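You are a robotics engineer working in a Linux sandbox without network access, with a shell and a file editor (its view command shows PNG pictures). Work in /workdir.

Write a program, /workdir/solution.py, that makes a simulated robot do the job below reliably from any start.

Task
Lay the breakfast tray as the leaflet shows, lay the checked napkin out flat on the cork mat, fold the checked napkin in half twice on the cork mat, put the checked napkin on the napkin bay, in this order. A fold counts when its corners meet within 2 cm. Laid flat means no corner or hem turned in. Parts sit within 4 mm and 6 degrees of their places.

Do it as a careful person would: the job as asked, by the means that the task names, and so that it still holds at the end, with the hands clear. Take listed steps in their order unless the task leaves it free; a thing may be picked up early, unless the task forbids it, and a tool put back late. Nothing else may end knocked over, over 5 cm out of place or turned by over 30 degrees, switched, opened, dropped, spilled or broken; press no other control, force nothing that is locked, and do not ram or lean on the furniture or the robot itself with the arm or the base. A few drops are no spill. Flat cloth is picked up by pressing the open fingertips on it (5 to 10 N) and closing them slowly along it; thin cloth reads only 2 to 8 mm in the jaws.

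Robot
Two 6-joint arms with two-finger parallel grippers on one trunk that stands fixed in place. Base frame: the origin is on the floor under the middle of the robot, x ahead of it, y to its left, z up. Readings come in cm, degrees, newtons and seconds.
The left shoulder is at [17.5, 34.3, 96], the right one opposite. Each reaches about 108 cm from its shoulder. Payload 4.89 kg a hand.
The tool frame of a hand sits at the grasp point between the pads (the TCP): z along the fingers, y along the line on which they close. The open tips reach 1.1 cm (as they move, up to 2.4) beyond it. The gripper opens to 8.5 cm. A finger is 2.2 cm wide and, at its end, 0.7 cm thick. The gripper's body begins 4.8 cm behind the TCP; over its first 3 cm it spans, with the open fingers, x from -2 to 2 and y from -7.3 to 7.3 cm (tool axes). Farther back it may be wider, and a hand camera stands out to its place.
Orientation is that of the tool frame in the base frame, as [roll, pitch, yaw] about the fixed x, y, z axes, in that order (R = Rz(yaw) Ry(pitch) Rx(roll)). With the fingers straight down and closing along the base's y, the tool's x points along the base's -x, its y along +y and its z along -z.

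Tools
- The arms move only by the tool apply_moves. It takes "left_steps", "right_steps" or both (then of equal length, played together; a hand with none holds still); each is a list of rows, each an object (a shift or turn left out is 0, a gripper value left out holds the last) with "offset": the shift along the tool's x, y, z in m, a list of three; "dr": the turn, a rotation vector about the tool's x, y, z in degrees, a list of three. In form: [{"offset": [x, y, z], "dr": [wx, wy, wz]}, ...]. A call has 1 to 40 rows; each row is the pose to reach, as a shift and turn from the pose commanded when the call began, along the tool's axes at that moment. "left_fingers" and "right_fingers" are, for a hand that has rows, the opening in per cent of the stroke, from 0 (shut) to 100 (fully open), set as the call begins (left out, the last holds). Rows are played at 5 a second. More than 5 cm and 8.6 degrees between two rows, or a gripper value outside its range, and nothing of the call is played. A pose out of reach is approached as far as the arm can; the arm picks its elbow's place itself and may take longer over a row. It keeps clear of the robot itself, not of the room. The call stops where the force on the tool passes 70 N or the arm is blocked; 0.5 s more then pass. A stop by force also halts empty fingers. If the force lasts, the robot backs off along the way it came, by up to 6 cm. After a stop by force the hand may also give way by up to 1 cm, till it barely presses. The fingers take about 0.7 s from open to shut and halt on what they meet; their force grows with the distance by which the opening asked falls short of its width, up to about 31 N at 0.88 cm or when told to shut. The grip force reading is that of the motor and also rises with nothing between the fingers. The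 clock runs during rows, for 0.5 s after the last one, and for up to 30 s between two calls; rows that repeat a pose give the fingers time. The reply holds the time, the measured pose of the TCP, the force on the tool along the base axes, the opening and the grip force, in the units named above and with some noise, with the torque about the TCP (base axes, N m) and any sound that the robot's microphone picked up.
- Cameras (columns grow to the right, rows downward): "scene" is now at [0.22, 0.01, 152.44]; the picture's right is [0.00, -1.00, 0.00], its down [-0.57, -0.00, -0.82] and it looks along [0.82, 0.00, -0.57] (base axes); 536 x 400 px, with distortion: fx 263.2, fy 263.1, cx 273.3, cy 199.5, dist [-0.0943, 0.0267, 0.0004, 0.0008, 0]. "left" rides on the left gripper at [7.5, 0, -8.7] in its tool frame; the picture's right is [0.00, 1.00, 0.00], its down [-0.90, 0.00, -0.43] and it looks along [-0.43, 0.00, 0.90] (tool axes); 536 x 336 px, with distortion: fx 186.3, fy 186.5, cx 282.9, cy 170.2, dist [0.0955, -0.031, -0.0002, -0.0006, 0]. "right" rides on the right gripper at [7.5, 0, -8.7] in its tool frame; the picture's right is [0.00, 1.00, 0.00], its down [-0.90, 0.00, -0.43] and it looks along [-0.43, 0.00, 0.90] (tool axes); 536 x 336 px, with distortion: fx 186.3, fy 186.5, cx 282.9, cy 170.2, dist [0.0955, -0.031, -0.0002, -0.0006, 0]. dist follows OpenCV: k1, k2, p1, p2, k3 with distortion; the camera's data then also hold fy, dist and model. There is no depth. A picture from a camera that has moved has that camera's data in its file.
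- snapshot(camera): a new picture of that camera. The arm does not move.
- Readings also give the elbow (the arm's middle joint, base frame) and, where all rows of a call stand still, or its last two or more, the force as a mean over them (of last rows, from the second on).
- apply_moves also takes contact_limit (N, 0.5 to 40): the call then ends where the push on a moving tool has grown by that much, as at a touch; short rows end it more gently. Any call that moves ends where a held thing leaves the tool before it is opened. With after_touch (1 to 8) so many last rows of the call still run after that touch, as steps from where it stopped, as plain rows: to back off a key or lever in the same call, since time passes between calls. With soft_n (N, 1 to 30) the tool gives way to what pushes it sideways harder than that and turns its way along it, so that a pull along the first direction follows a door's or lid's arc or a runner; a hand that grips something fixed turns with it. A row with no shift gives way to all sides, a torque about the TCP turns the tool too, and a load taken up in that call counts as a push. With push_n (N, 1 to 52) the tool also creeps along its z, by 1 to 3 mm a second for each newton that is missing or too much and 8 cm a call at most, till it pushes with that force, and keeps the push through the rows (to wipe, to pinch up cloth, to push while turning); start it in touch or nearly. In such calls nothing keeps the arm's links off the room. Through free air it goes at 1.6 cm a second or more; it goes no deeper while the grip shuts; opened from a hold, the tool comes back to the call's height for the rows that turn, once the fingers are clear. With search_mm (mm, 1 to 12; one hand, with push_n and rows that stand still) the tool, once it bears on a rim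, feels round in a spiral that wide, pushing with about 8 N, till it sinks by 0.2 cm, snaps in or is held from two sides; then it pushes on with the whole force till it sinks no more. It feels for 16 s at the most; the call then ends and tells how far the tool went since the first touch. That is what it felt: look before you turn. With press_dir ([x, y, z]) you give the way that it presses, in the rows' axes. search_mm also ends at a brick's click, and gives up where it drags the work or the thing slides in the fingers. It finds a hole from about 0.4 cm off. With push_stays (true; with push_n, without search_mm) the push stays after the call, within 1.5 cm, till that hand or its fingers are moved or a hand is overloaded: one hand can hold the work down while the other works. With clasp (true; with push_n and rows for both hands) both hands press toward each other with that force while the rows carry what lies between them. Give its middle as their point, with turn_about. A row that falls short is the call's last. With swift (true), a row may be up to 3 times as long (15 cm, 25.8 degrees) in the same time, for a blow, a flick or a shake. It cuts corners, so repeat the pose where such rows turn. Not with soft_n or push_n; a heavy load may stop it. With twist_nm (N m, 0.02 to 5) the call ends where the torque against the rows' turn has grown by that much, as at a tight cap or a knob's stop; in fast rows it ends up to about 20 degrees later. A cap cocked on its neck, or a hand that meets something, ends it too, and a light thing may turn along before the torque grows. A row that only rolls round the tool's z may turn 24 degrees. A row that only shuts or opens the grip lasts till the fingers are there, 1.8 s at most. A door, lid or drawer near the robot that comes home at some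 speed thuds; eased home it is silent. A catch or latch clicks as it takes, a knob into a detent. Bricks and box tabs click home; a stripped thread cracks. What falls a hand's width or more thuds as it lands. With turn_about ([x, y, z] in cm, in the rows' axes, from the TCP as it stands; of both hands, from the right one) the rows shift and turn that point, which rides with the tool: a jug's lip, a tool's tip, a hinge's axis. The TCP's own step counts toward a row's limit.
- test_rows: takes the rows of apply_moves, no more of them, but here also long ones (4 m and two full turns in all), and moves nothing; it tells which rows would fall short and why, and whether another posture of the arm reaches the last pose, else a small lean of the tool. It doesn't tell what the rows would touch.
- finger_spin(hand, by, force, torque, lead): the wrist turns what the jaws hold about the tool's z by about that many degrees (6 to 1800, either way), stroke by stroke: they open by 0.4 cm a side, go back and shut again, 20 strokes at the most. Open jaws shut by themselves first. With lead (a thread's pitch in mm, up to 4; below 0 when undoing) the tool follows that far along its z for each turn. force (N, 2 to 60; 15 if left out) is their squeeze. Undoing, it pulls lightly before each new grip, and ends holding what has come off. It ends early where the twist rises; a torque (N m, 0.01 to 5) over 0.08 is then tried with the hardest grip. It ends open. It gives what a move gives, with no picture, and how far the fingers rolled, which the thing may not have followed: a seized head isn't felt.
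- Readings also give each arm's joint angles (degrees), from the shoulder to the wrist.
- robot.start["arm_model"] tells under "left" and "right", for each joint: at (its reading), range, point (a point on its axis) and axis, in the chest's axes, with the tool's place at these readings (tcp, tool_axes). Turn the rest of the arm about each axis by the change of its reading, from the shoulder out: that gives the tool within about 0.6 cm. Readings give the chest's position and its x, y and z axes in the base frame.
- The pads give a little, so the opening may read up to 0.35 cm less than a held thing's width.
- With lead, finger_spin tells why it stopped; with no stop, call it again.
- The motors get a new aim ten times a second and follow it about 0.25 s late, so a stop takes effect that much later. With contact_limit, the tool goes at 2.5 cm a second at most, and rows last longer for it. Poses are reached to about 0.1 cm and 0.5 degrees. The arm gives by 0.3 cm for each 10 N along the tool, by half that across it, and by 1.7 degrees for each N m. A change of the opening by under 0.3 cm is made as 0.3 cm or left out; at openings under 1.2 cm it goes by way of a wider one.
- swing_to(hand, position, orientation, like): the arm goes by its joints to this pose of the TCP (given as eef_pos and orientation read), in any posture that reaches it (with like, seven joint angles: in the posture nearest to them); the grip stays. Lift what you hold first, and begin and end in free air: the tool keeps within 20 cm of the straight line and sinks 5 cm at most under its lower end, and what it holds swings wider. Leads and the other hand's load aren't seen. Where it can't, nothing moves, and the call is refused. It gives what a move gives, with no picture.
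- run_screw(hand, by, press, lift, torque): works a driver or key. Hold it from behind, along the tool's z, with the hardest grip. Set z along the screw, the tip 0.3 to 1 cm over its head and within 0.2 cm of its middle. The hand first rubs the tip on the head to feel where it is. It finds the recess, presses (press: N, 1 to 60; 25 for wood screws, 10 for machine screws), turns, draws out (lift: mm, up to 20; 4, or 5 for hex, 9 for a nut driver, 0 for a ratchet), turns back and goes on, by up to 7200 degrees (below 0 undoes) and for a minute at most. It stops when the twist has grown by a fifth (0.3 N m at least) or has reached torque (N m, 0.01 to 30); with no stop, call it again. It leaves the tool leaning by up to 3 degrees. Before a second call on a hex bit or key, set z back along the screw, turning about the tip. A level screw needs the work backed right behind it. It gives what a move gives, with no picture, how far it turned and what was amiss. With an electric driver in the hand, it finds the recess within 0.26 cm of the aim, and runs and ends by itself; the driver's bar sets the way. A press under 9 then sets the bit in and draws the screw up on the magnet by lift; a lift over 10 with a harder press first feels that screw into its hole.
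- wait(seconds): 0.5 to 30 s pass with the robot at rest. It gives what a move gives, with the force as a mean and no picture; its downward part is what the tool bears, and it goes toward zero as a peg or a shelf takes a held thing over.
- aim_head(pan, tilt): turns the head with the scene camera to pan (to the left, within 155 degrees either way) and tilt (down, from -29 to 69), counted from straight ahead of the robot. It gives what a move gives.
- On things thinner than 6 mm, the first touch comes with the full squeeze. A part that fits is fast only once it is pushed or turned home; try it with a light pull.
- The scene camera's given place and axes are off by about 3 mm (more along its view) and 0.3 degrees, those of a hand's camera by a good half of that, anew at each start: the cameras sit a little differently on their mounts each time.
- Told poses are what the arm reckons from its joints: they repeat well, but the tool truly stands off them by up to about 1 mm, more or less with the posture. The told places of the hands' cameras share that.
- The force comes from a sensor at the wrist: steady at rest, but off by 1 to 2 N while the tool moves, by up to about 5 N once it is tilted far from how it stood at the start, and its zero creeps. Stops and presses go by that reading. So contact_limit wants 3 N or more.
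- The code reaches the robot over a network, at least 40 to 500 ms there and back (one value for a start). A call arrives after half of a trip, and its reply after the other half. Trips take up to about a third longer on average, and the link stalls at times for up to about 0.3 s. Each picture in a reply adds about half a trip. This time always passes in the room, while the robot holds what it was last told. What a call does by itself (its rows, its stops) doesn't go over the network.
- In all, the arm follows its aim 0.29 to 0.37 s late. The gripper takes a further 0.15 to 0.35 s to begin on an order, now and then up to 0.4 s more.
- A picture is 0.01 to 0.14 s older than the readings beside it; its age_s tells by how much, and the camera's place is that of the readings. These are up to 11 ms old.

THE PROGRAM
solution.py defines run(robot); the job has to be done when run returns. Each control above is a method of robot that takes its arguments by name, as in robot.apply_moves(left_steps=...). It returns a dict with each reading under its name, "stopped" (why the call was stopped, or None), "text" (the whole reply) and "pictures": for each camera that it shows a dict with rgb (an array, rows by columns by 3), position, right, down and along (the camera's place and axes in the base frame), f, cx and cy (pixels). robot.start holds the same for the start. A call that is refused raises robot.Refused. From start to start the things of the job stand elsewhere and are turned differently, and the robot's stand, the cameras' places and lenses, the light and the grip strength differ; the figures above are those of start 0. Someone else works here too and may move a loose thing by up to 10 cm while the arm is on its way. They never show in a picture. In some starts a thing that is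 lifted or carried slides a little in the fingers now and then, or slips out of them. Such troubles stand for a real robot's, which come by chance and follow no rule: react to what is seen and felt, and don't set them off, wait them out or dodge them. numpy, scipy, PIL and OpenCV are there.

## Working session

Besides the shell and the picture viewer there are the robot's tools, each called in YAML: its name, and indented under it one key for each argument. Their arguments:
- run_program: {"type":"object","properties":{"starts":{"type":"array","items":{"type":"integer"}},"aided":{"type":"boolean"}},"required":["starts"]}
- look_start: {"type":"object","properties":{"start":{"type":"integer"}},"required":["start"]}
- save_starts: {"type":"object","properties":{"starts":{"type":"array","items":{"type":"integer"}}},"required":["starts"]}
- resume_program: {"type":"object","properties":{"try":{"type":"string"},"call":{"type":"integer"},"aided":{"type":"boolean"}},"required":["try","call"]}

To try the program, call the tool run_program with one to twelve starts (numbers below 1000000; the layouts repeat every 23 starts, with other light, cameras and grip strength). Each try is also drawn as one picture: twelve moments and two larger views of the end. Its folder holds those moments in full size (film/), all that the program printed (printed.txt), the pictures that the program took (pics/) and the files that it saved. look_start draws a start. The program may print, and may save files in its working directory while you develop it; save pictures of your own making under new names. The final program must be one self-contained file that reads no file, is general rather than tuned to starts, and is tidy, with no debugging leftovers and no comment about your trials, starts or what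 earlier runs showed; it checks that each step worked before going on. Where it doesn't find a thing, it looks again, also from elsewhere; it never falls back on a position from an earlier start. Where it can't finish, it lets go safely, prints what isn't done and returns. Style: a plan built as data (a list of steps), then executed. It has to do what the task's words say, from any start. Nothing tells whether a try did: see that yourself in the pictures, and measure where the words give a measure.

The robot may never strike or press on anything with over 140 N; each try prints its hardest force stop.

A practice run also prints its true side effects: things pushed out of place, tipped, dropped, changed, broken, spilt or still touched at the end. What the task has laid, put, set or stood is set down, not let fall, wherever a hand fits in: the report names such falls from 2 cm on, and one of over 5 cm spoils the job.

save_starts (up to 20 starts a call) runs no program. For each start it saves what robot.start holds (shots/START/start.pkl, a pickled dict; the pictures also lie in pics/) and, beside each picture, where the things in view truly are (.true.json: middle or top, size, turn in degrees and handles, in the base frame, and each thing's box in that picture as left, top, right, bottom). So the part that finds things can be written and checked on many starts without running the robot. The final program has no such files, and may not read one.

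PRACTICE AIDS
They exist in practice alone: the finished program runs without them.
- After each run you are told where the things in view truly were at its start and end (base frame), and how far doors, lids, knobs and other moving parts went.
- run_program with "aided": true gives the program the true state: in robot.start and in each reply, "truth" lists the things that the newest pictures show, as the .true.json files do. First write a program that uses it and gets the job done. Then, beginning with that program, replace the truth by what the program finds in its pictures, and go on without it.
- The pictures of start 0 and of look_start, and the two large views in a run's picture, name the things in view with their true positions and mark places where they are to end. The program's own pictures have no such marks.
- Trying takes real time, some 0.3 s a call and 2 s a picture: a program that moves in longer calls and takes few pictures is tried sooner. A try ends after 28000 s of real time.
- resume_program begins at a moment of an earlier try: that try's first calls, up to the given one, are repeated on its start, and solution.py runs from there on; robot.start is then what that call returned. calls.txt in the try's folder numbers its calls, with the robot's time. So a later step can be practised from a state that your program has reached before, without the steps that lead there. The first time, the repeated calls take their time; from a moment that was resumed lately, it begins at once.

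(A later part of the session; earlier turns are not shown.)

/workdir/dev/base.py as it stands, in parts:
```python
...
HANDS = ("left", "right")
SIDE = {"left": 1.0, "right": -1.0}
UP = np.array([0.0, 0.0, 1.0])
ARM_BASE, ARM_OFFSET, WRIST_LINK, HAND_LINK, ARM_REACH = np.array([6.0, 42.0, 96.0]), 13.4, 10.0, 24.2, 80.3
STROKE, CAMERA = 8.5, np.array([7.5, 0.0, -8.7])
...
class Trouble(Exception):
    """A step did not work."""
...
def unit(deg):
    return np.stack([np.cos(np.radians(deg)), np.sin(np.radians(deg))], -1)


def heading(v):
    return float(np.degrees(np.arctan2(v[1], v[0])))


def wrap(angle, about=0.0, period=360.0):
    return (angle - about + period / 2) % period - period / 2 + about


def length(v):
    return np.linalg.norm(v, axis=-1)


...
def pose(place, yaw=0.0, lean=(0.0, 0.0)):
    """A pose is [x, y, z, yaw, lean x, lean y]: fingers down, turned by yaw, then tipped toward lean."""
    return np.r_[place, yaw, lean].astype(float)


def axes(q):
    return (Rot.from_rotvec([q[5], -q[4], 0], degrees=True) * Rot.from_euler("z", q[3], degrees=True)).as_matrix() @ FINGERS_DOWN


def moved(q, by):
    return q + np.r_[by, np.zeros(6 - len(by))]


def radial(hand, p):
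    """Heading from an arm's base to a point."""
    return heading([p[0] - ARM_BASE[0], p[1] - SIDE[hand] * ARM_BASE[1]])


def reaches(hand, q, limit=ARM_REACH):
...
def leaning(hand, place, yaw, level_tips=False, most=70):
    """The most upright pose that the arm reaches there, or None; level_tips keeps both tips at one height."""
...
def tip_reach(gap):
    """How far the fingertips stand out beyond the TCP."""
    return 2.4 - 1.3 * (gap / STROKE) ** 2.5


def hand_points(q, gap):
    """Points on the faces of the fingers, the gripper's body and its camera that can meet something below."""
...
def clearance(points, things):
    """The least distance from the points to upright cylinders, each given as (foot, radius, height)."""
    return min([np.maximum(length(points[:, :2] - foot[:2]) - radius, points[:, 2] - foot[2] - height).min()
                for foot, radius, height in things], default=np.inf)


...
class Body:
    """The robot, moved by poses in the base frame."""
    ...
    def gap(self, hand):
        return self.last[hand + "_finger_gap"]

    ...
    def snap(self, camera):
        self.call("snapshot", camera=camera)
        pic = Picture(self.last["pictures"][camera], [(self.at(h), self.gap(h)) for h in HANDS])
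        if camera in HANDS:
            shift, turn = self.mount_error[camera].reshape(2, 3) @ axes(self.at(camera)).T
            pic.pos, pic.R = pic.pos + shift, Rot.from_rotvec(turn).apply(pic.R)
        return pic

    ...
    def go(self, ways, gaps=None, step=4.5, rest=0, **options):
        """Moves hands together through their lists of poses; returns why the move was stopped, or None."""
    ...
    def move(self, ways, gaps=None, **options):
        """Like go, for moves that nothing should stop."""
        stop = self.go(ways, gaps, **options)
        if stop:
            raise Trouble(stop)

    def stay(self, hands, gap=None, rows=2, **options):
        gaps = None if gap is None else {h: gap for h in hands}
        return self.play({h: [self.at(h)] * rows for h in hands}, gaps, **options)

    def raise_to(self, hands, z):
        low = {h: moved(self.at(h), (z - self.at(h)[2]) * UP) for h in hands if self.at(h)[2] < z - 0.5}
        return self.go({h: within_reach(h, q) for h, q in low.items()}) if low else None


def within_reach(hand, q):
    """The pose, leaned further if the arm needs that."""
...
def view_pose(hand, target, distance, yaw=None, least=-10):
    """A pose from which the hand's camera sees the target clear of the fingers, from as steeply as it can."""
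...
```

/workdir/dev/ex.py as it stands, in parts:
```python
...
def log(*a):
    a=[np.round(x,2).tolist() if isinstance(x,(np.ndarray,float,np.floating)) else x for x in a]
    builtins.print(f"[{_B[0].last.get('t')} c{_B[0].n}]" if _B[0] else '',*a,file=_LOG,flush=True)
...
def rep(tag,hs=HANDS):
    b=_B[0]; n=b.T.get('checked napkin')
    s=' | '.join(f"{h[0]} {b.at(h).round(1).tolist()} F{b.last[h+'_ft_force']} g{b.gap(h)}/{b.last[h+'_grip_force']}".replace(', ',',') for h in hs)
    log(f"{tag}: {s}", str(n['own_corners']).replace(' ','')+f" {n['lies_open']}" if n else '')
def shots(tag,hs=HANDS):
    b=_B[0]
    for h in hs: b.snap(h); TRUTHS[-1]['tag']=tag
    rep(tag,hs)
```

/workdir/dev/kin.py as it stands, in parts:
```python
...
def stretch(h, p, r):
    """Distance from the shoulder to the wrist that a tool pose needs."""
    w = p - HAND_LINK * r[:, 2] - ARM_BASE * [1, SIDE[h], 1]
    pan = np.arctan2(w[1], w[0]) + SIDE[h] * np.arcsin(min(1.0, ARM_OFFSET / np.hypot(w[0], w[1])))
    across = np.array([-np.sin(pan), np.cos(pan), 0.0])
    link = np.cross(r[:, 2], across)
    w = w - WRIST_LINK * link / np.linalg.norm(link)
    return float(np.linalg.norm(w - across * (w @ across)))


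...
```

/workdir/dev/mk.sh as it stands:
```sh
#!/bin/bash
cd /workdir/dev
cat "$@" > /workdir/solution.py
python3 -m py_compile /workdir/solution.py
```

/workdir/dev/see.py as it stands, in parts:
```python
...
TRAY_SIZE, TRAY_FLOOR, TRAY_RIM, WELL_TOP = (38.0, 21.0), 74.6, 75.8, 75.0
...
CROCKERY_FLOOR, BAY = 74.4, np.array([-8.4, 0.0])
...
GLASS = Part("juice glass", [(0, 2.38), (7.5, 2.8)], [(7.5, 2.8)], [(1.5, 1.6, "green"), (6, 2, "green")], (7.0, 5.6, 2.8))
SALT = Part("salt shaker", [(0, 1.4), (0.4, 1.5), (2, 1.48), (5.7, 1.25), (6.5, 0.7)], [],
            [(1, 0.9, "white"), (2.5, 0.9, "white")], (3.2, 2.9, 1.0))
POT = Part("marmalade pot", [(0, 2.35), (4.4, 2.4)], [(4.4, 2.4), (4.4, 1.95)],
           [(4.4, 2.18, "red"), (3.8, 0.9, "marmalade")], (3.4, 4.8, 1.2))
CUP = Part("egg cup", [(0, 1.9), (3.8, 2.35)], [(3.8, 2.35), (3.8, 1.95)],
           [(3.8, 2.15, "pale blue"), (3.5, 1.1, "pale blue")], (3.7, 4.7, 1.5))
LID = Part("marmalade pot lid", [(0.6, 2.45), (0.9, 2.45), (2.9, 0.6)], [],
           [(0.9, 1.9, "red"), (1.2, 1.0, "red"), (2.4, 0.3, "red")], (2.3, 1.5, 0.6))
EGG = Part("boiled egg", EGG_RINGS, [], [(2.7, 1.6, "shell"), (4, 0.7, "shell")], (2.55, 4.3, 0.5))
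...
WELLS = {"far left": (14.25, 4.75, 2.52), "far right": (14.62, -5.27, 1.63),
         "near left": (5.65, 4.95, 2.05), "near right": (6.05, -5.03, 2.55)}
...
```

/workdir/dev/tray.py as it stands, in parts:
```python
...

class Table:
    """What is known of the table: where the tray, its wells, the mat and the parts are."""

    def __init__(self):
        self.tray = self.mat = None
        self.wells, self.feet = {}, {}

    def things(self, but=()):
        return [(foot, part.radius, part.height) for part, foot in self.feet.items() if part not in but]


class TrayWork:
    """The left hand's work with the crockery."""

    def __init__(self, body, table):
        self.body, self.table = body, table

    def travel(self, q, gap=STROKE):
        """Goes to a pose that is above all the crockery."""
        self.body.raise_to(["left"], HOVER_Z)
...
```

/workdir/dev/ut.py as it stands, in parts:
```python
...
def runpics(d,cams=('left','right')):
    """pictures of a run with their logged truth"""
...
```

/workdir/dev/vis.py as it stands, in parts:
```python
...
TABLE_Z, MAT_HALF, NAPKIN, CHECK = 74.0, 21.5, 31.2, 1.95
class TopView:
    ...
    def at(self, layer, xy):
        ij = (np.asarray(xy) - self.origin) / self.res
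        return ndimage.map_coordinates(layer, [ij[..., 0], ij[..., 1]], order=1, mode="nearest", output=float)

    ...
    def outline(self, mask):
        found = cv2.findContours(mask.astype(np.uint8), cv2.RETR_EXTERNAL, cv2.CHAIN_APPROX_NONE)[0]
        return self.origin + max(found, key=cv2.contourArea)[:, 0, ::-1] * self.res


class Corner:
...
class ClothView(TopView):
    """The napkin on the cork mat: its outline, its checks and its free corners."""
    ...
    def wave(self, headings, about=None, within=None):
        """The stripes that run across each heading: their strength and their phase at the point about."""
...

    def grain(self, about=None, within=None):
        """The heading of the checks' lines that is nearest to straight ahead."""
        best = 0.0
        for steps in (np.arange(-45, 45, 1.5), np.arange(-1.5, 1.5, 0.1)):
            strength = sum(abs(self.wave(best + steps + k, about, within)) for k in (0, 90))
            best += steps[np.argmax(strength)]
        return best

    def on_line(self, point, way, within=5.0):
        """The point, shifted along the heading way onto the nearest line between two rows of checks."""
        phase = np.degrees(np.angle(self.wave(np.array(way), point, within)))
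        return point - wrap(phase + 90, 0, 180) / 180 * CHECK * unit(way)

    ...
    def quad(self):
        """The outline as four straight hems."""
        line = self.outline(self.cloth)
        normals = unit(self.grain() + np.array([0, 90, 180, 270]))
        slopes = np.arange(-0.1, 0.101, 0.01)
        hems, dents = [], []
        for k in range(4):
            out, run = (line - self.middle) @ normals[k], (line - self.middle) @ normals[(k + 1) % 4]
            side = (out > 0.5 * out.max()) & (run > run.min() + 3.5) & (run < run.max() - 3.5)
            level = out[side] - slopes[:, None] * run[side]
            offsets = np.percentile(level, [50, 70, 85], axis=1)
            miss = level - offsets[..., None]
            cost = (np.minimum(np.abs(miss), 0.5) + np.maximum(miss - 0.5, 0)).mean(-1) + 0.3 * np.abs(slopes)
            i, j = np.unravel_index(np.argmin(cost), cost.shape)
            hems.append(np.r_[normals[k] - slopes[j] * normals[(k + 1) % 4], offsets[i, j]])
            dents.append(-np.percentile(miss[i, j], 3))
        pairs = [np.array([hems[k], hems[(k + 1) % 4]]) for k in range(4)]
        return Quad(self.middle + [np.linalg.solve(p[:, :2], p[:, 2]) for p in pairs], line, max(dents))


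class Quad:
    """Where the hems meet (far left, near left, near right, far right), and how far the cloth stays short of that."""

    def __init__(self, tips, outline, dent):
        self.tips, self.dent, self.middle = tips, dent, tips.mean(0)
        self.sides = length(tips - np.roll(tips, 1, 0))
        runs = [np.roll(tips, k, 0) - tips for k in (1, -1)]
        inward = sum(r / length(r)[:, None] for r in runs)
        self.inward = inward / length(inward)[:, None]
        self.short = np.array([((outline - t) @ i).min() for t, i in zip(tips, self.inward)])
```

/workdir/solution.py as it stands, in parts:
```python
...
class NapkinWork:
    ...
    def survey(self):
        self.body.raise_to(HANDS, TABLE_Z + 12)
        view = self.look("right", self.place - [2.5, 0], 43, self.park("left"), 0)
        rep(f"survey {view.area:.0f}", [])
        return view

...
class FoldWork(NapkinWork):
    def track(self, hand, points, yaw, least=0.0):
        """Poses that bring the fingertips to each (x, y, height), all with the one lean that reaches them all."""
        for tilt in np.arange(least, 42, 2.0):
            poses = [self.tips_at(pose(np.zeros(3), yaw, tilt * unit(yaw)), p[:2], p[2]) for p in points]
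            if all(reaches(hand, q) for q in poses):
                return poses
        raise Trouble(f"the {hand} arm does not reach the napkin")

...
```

```bash
cd /workdir/dev; cp cloth.py cloth_old.py; cp fold.py fold_old.py; python3 - <<'E'
s=open('vis.py').read()
s=s.replace('''    def grain(self, about=None, within=None):''','''    def sharpest(self, way, about, within):
        """The heading near way across which the stripes run."""
        ways = way + np.arange(-5, 5.01, 0.25)
        return ways[np.argmax(abs(self.wave(ways, about, within)))]

    def grain(self, about=None, within=None):''')
s=s.replace('''class Quad:''','''    def flaws(self, tip, inward):
        """Where the cloth stays short of its hems near a corner: (depth, place on the hem, way inward), the tip first."""
        line = self.outline(self.cloth)
        about = tip + 8 * inward
        ways = [self.sharpest(heading(inward) + turn, about, 8) for turn in (-45, 45)]
        hems, flaws = [], []
        for way, across in (ways, ways[::-1]):
            depth, run = (line - tip) @ unit(way), (line - tip) @ unit(across)
            side = (depth < 4) & (run > 3.5) & (run < 13) & (self.at(ndimage.minimum_filter(self.seen, 7), line) > 0.5)
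            if side.sum() < 30:
                return None
            spot = tip + 7 * unit(across) + (np.percentile(depth[side], 15) + CHECK - 0.3) * unit(way)
            edge = self.on_line(spot, way, 5) - CHECK * unit(way)
            hems.append(edge @ unit(way))
            dents = (line[side] - edge) @ unit(way)
            flaws.append((dents.max(), line[side][np.argmax(dents)] - dents.max() * unit(way), unit(way)))
        tip = np.linalg.solve(unit(np.array(ways)), hems)
        return [(((line - tip) @ inward).min(), tip, inward)] + flaws


class Quad:''').replace("max(dents))\n\n\n    def flaws","max(dents))\n\n    def flaws")
open('vis.py','w').write(s)
s=open('tray.py').read()
a=s.index('class Table:'); b=s.index('class TrayWork')
open('table.py','w').write('''

class Table:
    """What is known of the table: where the tray, its wells, the mat and the parts are."""

    def __init__(self):
        self.tray = self.mat = None
        self.wells, self.feet = {}, {}

    def things(self, but=()):
        return [(foot, part.radius, part.height) for part, foot in self.feet.items() if part not in but]

    def room(self, q, gap=0.0):
        """How far a hand stays from the breakfast tray and the crockery, and its body from the table."""
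        points = hand_points(q, gap)
        beside = (np.abs(points[:, :2] - self.tray) - np.array(TRAY_SIZE) / 2).max(1)
        body = points[length(points - q[:3]) > 5]
        return min(np.maximum(beside, points[:, 2] - TRAY_RIM).min(), body[:, 2].min() - TABLE_Z, clearance(points, self.things()))
''')
open('tray.py','w').write(s[:a]+s[b:])
E
cat > cloth.py <<'E'


# ---------------------------------------------------------------- laying the napkin out

PINCH_GAP, PINCH_INSET, PINCH_PUSH = 3.4, 1.3, 7.0
TIP_FLAW, HEM_FLAW = 1.15, 0.8


def other(hand):
    return HANDS[1 - HANDS.index(hand)]


def together(steps):
    """Turns a list of {hand: pose} into {hand: list of poses}."""
    return {hand: [step[hand] for step in steps] for hand in steps[0]}


def tips_at(q, spot, height=0.0):
    """The pose, moved so that the lowest edge of the shut fingertips is that high over cloth at a spot."""
    r = axes(q)
    edge = -np.clip(5.3 * r[2, 0], -1.1, 1.1) * r[:, 0]
    return np.r_[np.r_[spot, TABLE_Z + 0.25 + height] - tip_reach(0) * r[:, 2] - edge, q[3:]]


class ClothWork:
    """What all the work with the napkin shares."""

    def __init__(self, body, table):
        self.body, self.table = body, table

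    def on_mat(self, dx, dy, height):
        return np.r_[self.table.mat + [dx, dy], TABLE_Z + height]

    def parked(self, hand):
        return pose(self.on_mat(-27, 36 * SIDE[hand], 24))

    def alone(self, hand, q, gap):
        """Brings one hand to a pose over the mat, the other one out of its way."""
        body, idle = self.body, other(hand)
        body.raise_to(HANDS, TABLE_Z + 11)
        if length(body.at(idle)[:2] - q[:2]) < 24:
            body.move({idle: self.parked(idle)})
        body.move({hand: q, idle: self.parked(idle)}, {hand: gap}, rest=1)

    def look(self, hand, target, distance, yaw=None):
        self.alone(hand, view_pose(hand, np.r_[target, TABLE_Z], distance, yaw), STROKE)
        return ClothView(self.body.snap(hand), self.table.mat)

    def survey(self):
        for hand, shift in (("right", [-7, -1]), ("left", [-2, 6]), ("right", [-14, -8])):
            view = self.look(hand, self.table.mat + shift, 43, 0)
            rep(f"survey {view.area:.0f}", [])
            if view.area > 40:
                return view
        raise Trouble("the napkin is not to be seen on the mat")

    def tips(self, hand):
        q = self.body.at(hand)
        return q[:2] - tips_at(q, np.zeros(2))[:2]

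    def holds(self, hand):
        return 0.04 < self.body.gap(hand) < 1.6

    def pinch(self, poses, gap=PINCH_GAP, slack=0.0):
        """Presses the open fingertips on the cloth and shuts them; two hands first slide together by slack each."""
        body = self.body
        low = (0.2 - tip_reach(0) + tip_reach(gap)) * UP
        body.move({h: [moved(q, 3.5 * UP), moved(q, low)] for h, q in poses.items()}, {h: gap for h in poses}, step=3, rest=1)
        body.stay(poses, rows=4, push_n=PINCH_PUSH)
        if slack:
            body.go({h: moved(body.at(h), slack * unit(heading(poses[other(h)] - poses[h]))) for h in poses}, step=0.5, push_n=PINCH_PUSH)
        rep("pushed", list(poses))
        body.stay(poses, 0, rows=5, push_n=PINCH_PUSH)
        body.go({h: moved(body.at(h), 1.5 * UP) for h in poses}, {h: 0 for h in poses})
        rep("pinched", list(poses))
        if not all(self.holds(h) for h in poses):
            raise Trouble("the fingers did not catch the cloth")

    def let_go(self, hands, gap=3.0):
        """Opens the fingers and draws them back along their own length."""
        body = self.body
        body.stay(hands, gap, rows=4)
        body.go({h: within_reach(h, moved(body.at(h), -7 * axes(body.at(h))[:, 2])) for h in hands}, step=1.8)
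        rep("let go", list(hands))


class Spreading(ClothWork):
    def reaching(self, hand, spot, height, yaw):
        q = leaning(hand, np.r_[spot, TABLE_Z + height + 2.7], yaw, level_tips=height < 5)
        return tips_at(within_reach(hand, pose(np.r_[spot, TABLE_Z + height + 2.7], yaw)) if q is None else q, spot, height)

    def corner_grip(self, hand, tip, inward, partner=None):
        """The pose that pinches a corner along its diagonal and keeps the hem to a partner untwisted, or None."""
        yaw, slack = wrap(heading(inward) + 90, radial(hand, tip), 180), 90
        if partner is not None:
            yaw, slack = wrap(wrap(yaw, heading(partner - tip), 180), radial(hand, tip)), 40
        options = []
        for turn in range(-slack, slack + 1, 10):
            q = leaning(hand, np.r_[tip, TABLE_Z + 8], yaw + turn, level_tips=True, most=34)
            if q is not None and self.table.room(q := tips_at(q, tip + PINCH_INSET * inward), PINCH_GAP) > 0.8:
                options.append((abs(turn) + 1.5 * length(q[4:]), q))
        return min(options, key=lambda o: o[0])[1] if options else None

    def take(self, grips):
        """Looks at the corners from close by and pinches them; grips maps a hand to its (corner, pose)."""
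        body, poses = self.body, {}
        hover = {h: within_reach(h, moved(q, 7 * UP)) for h, (_, q) in grips.items()}
        if len(grips) == 1:
            self.alone(*next(iter(hover.items())), STROKE)
        else:
            body.move({"right": within_reach("right", moved(hover["right"], [0, -4, 6]))})
            body.move(hover, {h: STROKE for h in HANDS}, rest=1)
        for h, (corner, q) in grips.items():
            view = ClothView(body.snap(h), self.table.mat, corner.tip, 12.0, 0.07)
            if not view.area or length(view.outline(view.cloth) - corner.tip).min() > 1.5:
                raise Trouble("the napkin is no longer where it was seen")
            near = [c for c in view.corners() if length(c.tip - corner.tip) < 2.0 and c.score > 0.6]
            log("aim", h, corner.tip, corner.score, [(c.tip.round(2).tolist(), round(c.score, 2)) for c in near])
            corner = near[0] if near else corner
            poses[h] = tips_at(q, corner.tip + PINCH_INSET * corner.inward)
        self.pinch(poses, slack=1.5 * (len(poses) - 1))

    def lay_down(self):
        """Both hands hang the napkin out at the table's edge and draw it over that edge onto the mat."""
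        body, mat = self.body, self.table.mat
        ends, yaws = {h: self.tips(h) for h in HANDS}, {h: body.at(h)[3] for h in HANDS}
        middle, span = (ends["left"] + ends["right"]) / 2, ends["left"] - ends["right"]

        def pair(centre, height, width, share=1.0):
            across = unit(heading(span) + share * (90 - heading(span)))
            return {h: self.reaching(h, centre + SIDE[h] * width / 2 * across, height,
                                     yaws[h] + share * (-50 * SIDE[h] - yaws[h])) for h in HANDS}

        front, width = mat + [-29, -2], min(length(span), NAPKIN - 4) - 1
        body.move(together([pair(middle, 12, width, 0)] + [
            pair(middle + s * (front - middle), 12 + 20 * min(1, 1.5 * s), width, s) for s in (0.33, 0.67, 1.0)]))
        body.go(pair(front, 32, 40), contact_limit=3.0, step=1.0)
        rep("taut")
        if not all(self.holds(h) for h in HANDS):
            raise Trouble("the napkin slipped out of the fingers")
        width = length(self.tips("left") - self.tips("right")) - 0.8
        far = mat + [NAPKIN / 2 - 5.3, min(-2, 11.5 - width / 2)]
        body.move(together([pair(front, 32, width), pair(front, 20, width), pair(front + [14, 0], 12, width),
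                            pair(far - [6, 0], 3, width), pair(far, 0.5, width)]), step=3.5, rest=1)
        rep(f"laid {width:.1f}")
        self.let_go(HANDS)

    def draw_out(self, hand):
        """One hand hangs the napkin at the table's edge and draws it across the mat."""
        body = self.body
        way = [(-14, 4, 30), (-29, 15, 32), (-29, 15, 21), (-14, 3, 14), (10, -15, 5)]
        if self.tips(hand)[0] < self.table.mat[0] - 21:
            way[0] = (-24, 10, 30)
        body.move({hand: within_reach(hand, moved(body.at(hand), 12 * UP))})
        body.move({hand: [leaning(hand, self.on_mat(*p), 45) for p in way]}, step=4)
        rep("drawn out", [hand])

    def take_one(self, corners):
        for corner in corners:
            q = self.corner_grip("right", corner.tip, corner.inward)
            if q is not None:
                return self.take({"right": (corner, q)})
        raise Trouble("no corner of the napkin is within reach")

    def open_heap(self, view):
        """Draws the napkin out by a corner, then lays it down by that corner and by its widest point."""
        body = self.body
        self.take_one(self.look("right", view.middle, 25).corners())
        for again in (True, True, False):
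            self.draw_out("right")
            held = self.tips("right")
            body.move({"left": view_pose("left", self.on_mat(-10, 2, 0), 33)}, {"left": STROKE}, rest=1)
            view = ClothView(body.snap("left"), self.table.mat)
            if not view.area or not self.holds("right"):
                raise Trouble("the napkin slipped out of the fingers")
            line = view.outline(view.cloth)
            reach = length(line - held)
            log("drawn", view.area, reach.max(), [("WPR"[c.kind], c.tip.round(1).tolist(), round(c.score, 2), round(length(c.tip - held))) for c in view.corners()[:4]])
            if reach.max() > 35 or not again:
                break
            body.move({"right": self.reaching("right", held, 0.8, 45)})
            self.let_go(["right"])
            self.take_one([c for c in view.corners() if length(c.tip - held) > reach.max() - 4])
        along = (view.middle - held) / length(view.middle - held)
        aside = (line - held) @ [along[1], -along[0]] - 10 * ((reach < min(26, reach.max() - 6)) | (line[:, 0] < self.table.mat[0] - 20))
        tip = line[np.argmax(aside)]
        inward = unit(heading(view.xy[view.cloth & (length(view.xy - tip) < 4)].mean(0) - tip))
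        q = self.corner_grip("left", tip, inward)
        log("shoulder", tip, inward)
        if q is None:
            raise Trouble("the left hand does not reach the napkin")
        body.move({"left": within_reach("left", moved(q, 8 * UP))})
        self.pinch({"left": q})
        self.lay_down()

    def hem_grips(self, left, right):
        grips = {"left": (left, self.corner_grip("left", left.tip, left.inward, right.tip)),
                 "right": (right, self.corner_grip("right", right.tip, right.inward, left.tip))}
        return grips if all(q is not None for _, q in grips.values()) else None

    def free_hem(self, view):
        """Grips at the two ends of a whole hem that lies open, or None."""
        corners, options = [c for c in view.corners() if c.score > 0.62], []
        for a in corners:
            for b in corners:
                hem = a.tip - b.tip
                askew = max(min(abs(wrap(heading(e) - heading(hem), 0, 180)) for e in c.edges) for c in (a, b))
                if a.score + b.score > 1.55 and NAPKIN - 3 < length(hem) < NAPKIN + 1.5 and askew < 15 and hem[1] > 0.4 * NAPKIN:
                    options.append((a.score + b.score + 0.2 * ((a.kind + b.kind) % 2), self.hem_grips(a, b)))
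        return max((o for o in options if o[1]), key=lambda o: o[0], default=(0, None))[1]

    def comb(self, depth, place, inward):
        """Strokes outward just over the cloth with the shut fingertips, which turns a flap back."""
        stroke = [(2 * depth + 2.2, 7), (2 * depth + 2.2, 0.1), (0.3, 0.1), (0.3, 5)]
        options = []
        for hand in HANDS:
            for turn in (0, 90, 180, 270):
                way, yaw = heading(inward) + turn, wrap(heading(inward) + 90, radial(hand, place), 180)
                for tilt in range(0, 46, 3):
                    poses = [tips_at(pose(np.zeros(3), yaw, tilt * unit(way)), place + s * inward, z) for s, z in stroke]
                    if all(reaches(hand, q) for q in poses):
                        if min(self.table.room(q) for q in poses) > 1.2:
                            options.append((tilt + 0.1 * length(self.body.at(hand)[:2] - place), hand, poses))
                        break
        if not options:
            raise Trouble("no hand reaches a turned corner of the napkin")
        _, hand, poses = min(options, key=lambda o: o[0])
        self.alone(hand, within_reach(hand, moved(poses[0], 3 * UP)), 0)
        self.body.move({hand: [poses[0], moved(poses[1], 1.5 * UP)]}, step=3)
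        self.body.move({hand: poses[1:3]}, step=0.7, rest=1)
        rep(f"combed {depth:.1f}", [hand])
        self.body.move({hand: poses[3]})

    def smooth(self, quad):
        """Looks at each corner from close by and turns back what is turned in; tells whether all is flat."""
        for k, hand in ((0, "left"), (1, "left"), (3, "right"), (2, "right")):
            tip, inward = quad.tips[k], quad.inward[k]
            for combed in range(4):
                yaw = wrap(heading(inward) + 90, radial(hand, tip), 180)
                self.alone(hand, view_pose(hand, np.r_[tip + 2 * inward, TABLE_Z], 24, yaw), STROKE)
                view = ClothView(self.body.snap(hand), self.table.mat, tip + 5 * inward, 14.0, 0.08)
                flaws = view.flaws(tip, inward) if view.area > 60 else None
                rep(f"corner {k} {flaws and [round(float(f[0]), 2) for f in flaws]} {flaws and flaws[0][1].round(1)}", [])
                if flaws is None:
                    return False
                excess = [flaw[0] - most for flaw, most in zip(flaws, (TIP_FLAW, HEM_FLAW, HEM_FLAW))]
                if max(excess) < 0:
                    break
                if combed == 3:
                    return False
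                self.comb(*flaws[np.argmax(excess)])
        return True

    def set_free(self):
        """After a mishap: brings what the hands still hold down on the mat, and lets go."""
        body = self.body
        busy = [h for h in HANDS if self.holds(h)]
        if len(busy) == 1 and body.at(busy[0])[2] > TABLE_Z + 7:
            hand, idle = busy[0], other(busy[0])
            body.move({idle: self.parked(idle)}, {idle: STROKE})
            spot = self.table.mat + [4, -4 * SIDE[hand]]
            body.move({hand: [self.reaching(hand, p, z, radial(hand, spot)) for p, z in ((spot - [20, 0], 22), (spot, 1))]})
        elif len(busy) == 2 and body.at("left")[2] > TABLE_Z + 7:
            shift = self.table.mat - (self.tips("left") + self.tips("right")) / 2
            body.move({h: self.reaching(h, self.tips(h) + shift, 1.5, body.at(h)[3]) for h in HANDS})
        self.let_go(HANDS)

    def spread(self):
        by_hem = False
        for _ in range(9):
            view = self.survey()
            quad = view.quad() if view.area > 0.87 * NAPKIN ** 2 else None
            if quad:
                log("quad", quad.tips, quad.sides, quad.short, quad.dent)
            try:
                if quad and quad.sides.min() > NAPKIN - 1.6 and np.abs(quad.tips - self.table.mat).max() < MAT_HALF and self.smooth(quad):
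                    return
                grips = None
                if quad:
                    view = self.survey()
                    quad = view.quad()
                    grips = self.hem_grips(*(Corner(quad.tips[k] + quad.short[k] * quad.inward[k], quad.inward[[k, k]], 0, 0, 0) for k in (1, 2)))
                elif not by_hem:
                    grips = self.free_hem(view)
                by_hem = False
                if grips:
                    self.take(grips)
                    self.lay_down()
                    by_hem = True
                else:
                    self.open_heap(view)
            except Trouble as trouble:
                log("TROUBLE", str(trouble))
                self.set_free()
        raise Trouble("the napkin does not come to lie flat")
E
cat > fold.py <<'E'


# ---------------------------------------------------------------- folding the napkin

RIDGE_HALF, STACK_GAP = 13.3, 7.8


class Folding(ClothWork):
    def holding(self, hand, spot, height, yaw, lean=(0.0, 0.0)):
        """Fingertips over a spot, leaned along their own width as far as the arm needs."""
        way = unit(wrap(yaw, radial(hand, spot), 180))
        for extra in range(0, 36, 2):
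            q = tips_at(pose(np.zeros(3), yaw, np.add(lean, extra * way)), spot, height)
            if reaches(hand, q, ARM_REACH - 0.8):
                return q
        raise Trouble(f"the {hand} arm does not reach the napkin")

    def fold_once(self):
        body, mat = self.body, self.table.mat
        view = self.survey()
        way = view.grain()
        middle = view.on_line(view.on_line(view.middle, way, 12), way + 90, 12)

        def pair(centre, height, way=0.0, tilt=0.0):
            return {h: tips_at(pose(np.zeros(3), way - 90 * SIDE[h], tilt * unit(way)), centre + SIDE[h] * RIDGE_HALF * unit(way + 90), height) for h in HANDS}

        body.move(pair(middle, 12, way), {h: STROKE for h in HANDS})
        body.move(pair(middle, 6, way), rest=1)
        poses = pair(middle, 0, way)
        for h, q in poses.items():
            spot = ClothView(body.snap(h), mat, q[:2], 12, 0.07).on_line(q[:2], way, 4)
            log("line", q[:2], spot)
            q[:2] = spot
        self.pinch(poses)
        end = mat + [-18, 0]
        body.move(together([pair(middle, 3, way), pair(middle, 10, way), pair(end + [19, 0], 16)]), step=3, rest=2)
        rep("hung")
        body.move(together([pair(end + [s, 0], z, 0, tilt) for s, z, tilt in
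                            [(18, 13.5, 0), (14, 9.5, 10), (9, 4.5, 25), (5, 2, 35), (0, 1.0, 35)]]), step=2, rest=1)
        rep("laid")
        self.let_go(HANDS, 1.8)

    def fold_again(self, two):
        body, mat = self.body, self.table.mat
        view = self.survey()
        quad, way = view.quad(), view.grain()
        log("strip", quad.tips, quad.sides, quad.short)
        middle = view.on_line(quad.middle, way + 90, 12)

        def hands(c, z, tilt=0.0, way=way):
            side = -tilt * unit(way + 90)
            if not two:
                return {"left": self.holding("left", c, z, way, side)}
            return {"left": self.holding("left", c + 5.8 * unit(way), z, way - 180, side),
                    "right": tips_at(pose(np.zeros(3), way, 26 * unit(way) + 0.85 * side), c - 6.6 * unit(way), z - 0.5 * (z > 0))}

        if two:
            body.move({"right": moved(hands(middle, 14)["right"], [-6, -22, 0])})
            body.move({"left": hands(middle, 11)["left"]}, {"left": STROKE})
            body.move(hands(middle, 7), {h: STROKE for h in HANDS}, rest=1)
        else:
            self.alone("left", hands(middle, 9)["left"], STROKE)
        spot = ClothView(body.snap("left"), mat, middle, 12, 0.07).on_line(middle, way + 90, 6)
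        log("line", middle, spot)
        self.pinch(hands(spot, 0), STACK_GAP)
        end = np.array([middle[0], mat[1] + 16])
        body.move(together([hands(middle, 3), hands(middle, 9, 4), hands(end - [0, 18], 14.5, 10)]), step=3, rest=2)
        shots("hung", ["left"])
        body.move(together([hands(end - [0, s], z, tilt) for s, z, tilt in
                            [(17, 12, 10), (14, 8.5, 14), (9, 4, 25), (5, 2, 35), (0, 1.2, 35)]]), step=2, rest=1)
        shots("laid", ["left"])
        self.let_go(HANDS if two else ["left"], 1.8)
        if two:
            body.move({"right": moved(body.at("right"), [-5, -25, 6])})
            body.move({"left": within_reach("left", pose(self.on_mat(-14, 18, 14), -60))})

    def to_bay(self, across):
        body, mat = self.body, self.table.mat
        view = self.look("left", mat + [-10, 9], 27, 0)
        quad, way = view.quad(), view.grain()
        rep(f"square {view.area:.0f}", [])
        log("square", quad.tips, quad.sides, quad.short)
        crease = quad.tips[:2].mean(0)
        spot = crease - 1.6 * unit(way + 90)
        goal = self.table.tray + BAY + [0, (crease - quad.middle) @ unit(way + 90) - 0.6]

        def hand(c, z, tilt=0.0, way=0.0):
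            return self.holding("left", c, z, way + (0 if across else -90), -tilt * unit(way + 90))

        body.move({"left": hand(spot, 8, 0, way)})
        self.pinch({"left": hand(spot, 0, 0, way)}, 4.2)
        shots("taken", ["left"])
        rim = np.array([goal[0], self.table.tray[1] - TRAY_SIZE[1] / 2])
        body.move({"left": [hand(spot + [0, 1], 3, 5, way), hand(rim - [0, 2], 5, 20)]}, step=1.5, rest=1)
        shots("at rim", ["left"])
        body.move({"left": [hand(rim + [0, 5], 4.5, 25), hand(goal - [0, 4], 2.4, 25), hand(goal, 1.7, 25)]}, step=1.5, rest=1)
        shots("in bay", ["left"])
        self.let_go(["left"], 2.0)
        view = self.look("left", self.table.tray + BAY, 24, 0)
        rep("end", [])
E
cat > e23.py <<'E'

import os,re
def run(robot):
    b = Body(robot); t=Table()
    b.snap('scene')
    t.mat=np.array(b.T['napkin bay']['top'])[:2]+[8.4,-34.5]; t.tray=t.mat+[0,34.5]
    for part,k in ((SALT,'far right'),(GLASS,'far left'),(CUP,'near left'),(POT,'near right')): t.feet[part]=np.r_[t.tray+WELLS[k][:2],TRAY_FLOOR]
    t.feet[LID]=t.feet[POT]+3.75*UP; t.feet[EGG]=t.feet[CUP]+2.5*UP
    m=re.search(r'start(\d+)',os.getcwd()); n=int(m.group(1)) if m else int(robot.start['pictures']['left']['f']*1000)
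    log('variant',os.getcwd(),n,'two',n%2,'across',n//2%2)
    try:
        Spreading(b,t).spread(); rep('FLAT',[])
        w=Folding(b,t); w.fold_once(); w.fold_again(n%2); w.to_bay(n//2%2)
    except Exception: log(traceback.format_exc()); print(traceback.format_exc()[-200:])
E
./mk.sh base.py vis.py see.py ex.py table.py cloth.py fold.py e23.py
cat > t9.py <<'E'
import os; os.environ['MODS']='base vis see table cloth fold'
from ut import *
np.set_printoptions(suppress=True,precision=2,linewidth=200)
import re
for d in ['009_start2','009_start15','009_start0','009_start4','020_start4']:
  for p in runpics('/workdir/runs/'+d):
    n=p.T.get('checked napkin')
    if not n or n['lies_open']<0.93 or p.pos[2]<105: continue
    v=ClothView(p,p.M[:2]); q=v.quad(); print(d,p.t['n'],q.sides,q.short,n['own_corners'])
    for k in range(4):
        f=v.flaws(q.tips[k],q.inward[k]); print('   ',k,q.tips[k],f and (np.array([x[0] for x in f]),f[0][1]))
E
python3 t9.py | head -50
```

```text
009_start2 45 [30.74 31.37 31.7  32.01] [0.66 0.05 2.72 0.57] [[95.0, -24.0, 75.4], [94.7, 4.0, 74.8], [64.3, 5.0, 74.1], [65.1, -26.4, 74.1]]
    0 [95.45  5.2 ] (array([1.1 , 0.39, 0.51]), array([95.84,  5.43]))
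    1 [64.08  4.85] (array([0.25, 0.45, 0.32]), array([63.87,  4.92]))
    2 [ 64.11 -26.84] None
    3 [ 96.1  -25.53] (array([1.03, 0.46, 0.29]), array([ 96.35, -25.93]))
009_start15 45 [30.63 31.45 31.26 31.46] [1.55 0.28 1.35 0.25] [[101.0, -28.7, 75.3], [99.5, -1.4, 74.6], [70.3, 0.8, 74.1], [70.8, -30.4, 75.1]]
    0 [101.71   1.06] (array([1.94, 0.28, 0.51]), array([102.08,   1.25]))
    1 [70.27  0.56] (array([0.25, 0.37, 0.33]), array([70.42,  0.68]))
    2 [ 70.45 -30.69] (array([1.37, 0.47, 0.35]), array([ 70.74, -30.99]))
    3 [101.89 -29.57] (array([0.86, 0.27, 0.34]), array([102.4 , -29.92]))
009_start0 96 [30.15 32.03 31.39 30.18] [1.51 0.85 0.6  1.4 ] [[65.6, -23.9, 74.1], [94.0, -21.9, 75.3], [94.5, 4.2, 74.8], [66.6, 6.5, 74.1]]
    0 [97.83  4.81] (array([2.32, 0.37, 1.11]), array([97.89,  6.01]))
    1 [65.91  7.47] (array([0.84, 0.37, 0.21]), array([65.9 ,  7.45]))
    2 [ 64.87 -23.9 ] (array([0.53, 0.2 , 0.24]), array([ 65.12, -24.07]))
    3 [ 95.03 -25.2 ] None
009_start0 100 [30.6  31.09 31.23 31.07] [0.22 0.83 1.58 2.13] [[65.6, -23.9, 74.1], [94.0, -21.9, 75.3], [96.1, 3.9, 75.7], [66.6, 6.5, 74.1]]
    0 [96.89  5.35] (array([1.14, 0.7 , 0.74]), array([97.57,  5.98]))
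    1 [65.87  7.31] (array([0.92, 0.36, 0.21]), array([65.87,  7.43]))
    2 [ 64.84 -23.89] (array([1.46, 0.14, 0.29]), array([ 65.13, -24.03]))
    3 [ 95.88 -25.23] (array([2.61, 0.35, 1.1 ]), array([ 96.74, -25.09]))
009_start4 16 [30.45 31.6  31.4  30.97] [1.16 0.36 1.67 0.4 ] [[64.7, 2.0, 74.1], [64.8, -29.3, 74.3], [95.4, -29.3, 74.1], [95.3, 0.0, 74.5]]
    0 [95.65  0.91] (array([1.7 , 0.62, 0.35]), array([96.24,  1.07]))
    1 [64.07  2.09] (array([0.15, 0.28, 0.33]), array([64.39,  2.11]))
    2 [ 64.15 -29.31] None
    3 [ 95.12 -29.54] (array([1.25, 0.61, 0.66]), array([ 95.83, -30.04]))
009_start4 81 [30.9  31.37 31.2  30.75] [ 1.08  0.7   2.48 -0.38] [[94.9, -28.9, 75.7], [94.5, -1.2, 75.4], [65.1, 1.1, 74.1], [65.8, -28.2, 75.4]]
    0 [96.25  0.85] (array([1.35, 0.38, 0.58]), array([96.51,  0.95]))
    1 [64.89  1.67] (array([0.71, 0.5 , 0.5 ]), array([64.77,  1.57]))
    2 [ 63.76 -29.51] None
    3 [ 94.51 -30.01] (array([2.  , 0.33, 2.68]), array([ 97.37, -30.61]))
009_start4 93 [31.1  30.89 31.1  30.89] [0.95 0.87 1.8  0.25] [[96.1, -29.7, 75.4], [95.2, -1.8, 75.4], [66.0, -0.4, 74.1], [67.3, -29.5, 75.4]]
    0 [96.56  0.3 ] (array([1.36, 0.39, 0.63]), array([96.98,  0.46]))
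    1 [65.67  0.3 ] (array([0.82, 0.5 , 0.5 ]), array([65.53,  0.08]))
    2 [ 65.36 -30.8 ] (array([2.07, 0.56, 0.65]), array([ 65.38, -31.21]))
    3 [ 96.25 -30.8 ] (array([0.98, 0.31, 0.52]), array([ 96.87, -31.22]))
020_start4 5 [30.92 31.24 31.55 31.24] [1.61 1.37 0.49 0.74] [[96.3, 2.4, 75.2], [94.5, -24.5, 75.2], [65.2, -25.2, 74.3], [67.4, 5.0, 74.9]]
    0 [97.41  4.4 ] (array([1.86, 0.54, 0.5 ]), array([97.63,  4.54]))
    1 [66.22  6.19] (array([1.52, 0.18, 0.42]), array([66.17,  6.34]))
    2 [ 64.73 -25.33] (array([0.74, 0.53, 0.56]), array([ 64.55, -25.5 ]))
    3 [ 95.96 -26.49] (array([1.13, 0.56, 0.35]), array([ 96.4 , -26.61]))
020_start4 23 [30.97 31.46 31.59 31.15] [0.65 0.32 0.57 0.71] [[97.2, 3.7, 75.1], [94.5, -24.5, 75.2], [65.2, -25.2, 74.3], [66.7, 5.7, 74.7]]
    0 [97.6   4.44] (array([0.78, 0.31, 0.42]), array([97.7 ,  4.53]))
    1 [66.19  6.24] (array([0.54, 0.19, 0.4 ]), array([66.01,  6.38]))
    2 [ 64.7  -25.32] (array([0.81, 0.55, 0.66]), array([ 64.55, -25.49]))
    3 [ 95.83 -26.47] (array([1.17, 0.51, 0.48]), array([ 96.38, -26.59]))
020_start4 25 [30.97 31.46 31.6  31.15] [0.72 0.32 0.58 0.64] [[97.2, 3.7, 75.1], [94.5, -24.5, 75.2], [65.2, -25.2, 74.3], [66.7, 5.7, 74.7]]
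    0 [97.6   4.45] (array([0.88, 0.32, 0.28]), array([97.71,  4.57]))
    1 [66.18  6.24] (array([0.54, 0.2 , 0.4 ]), array([66.01,  6.38]))
    2 [ 64.7  -25.32] (array([0.81, 0.53, 0.56]), array([ 64.54, -25.49]))
    3 [ 95.83 -26.47] (array([1.09, 0.59, 0.47]), array([ 96.38, -26.59]))
```

```bash
cd /workdir/dev; sed -i 's/for _ in range(9):/for _ in range(5):/' cloth.py; ./mk.sh base.py vis.py see.py ex.py table.py cloth.py fold.py e23.py
```

```text
(no output)
```

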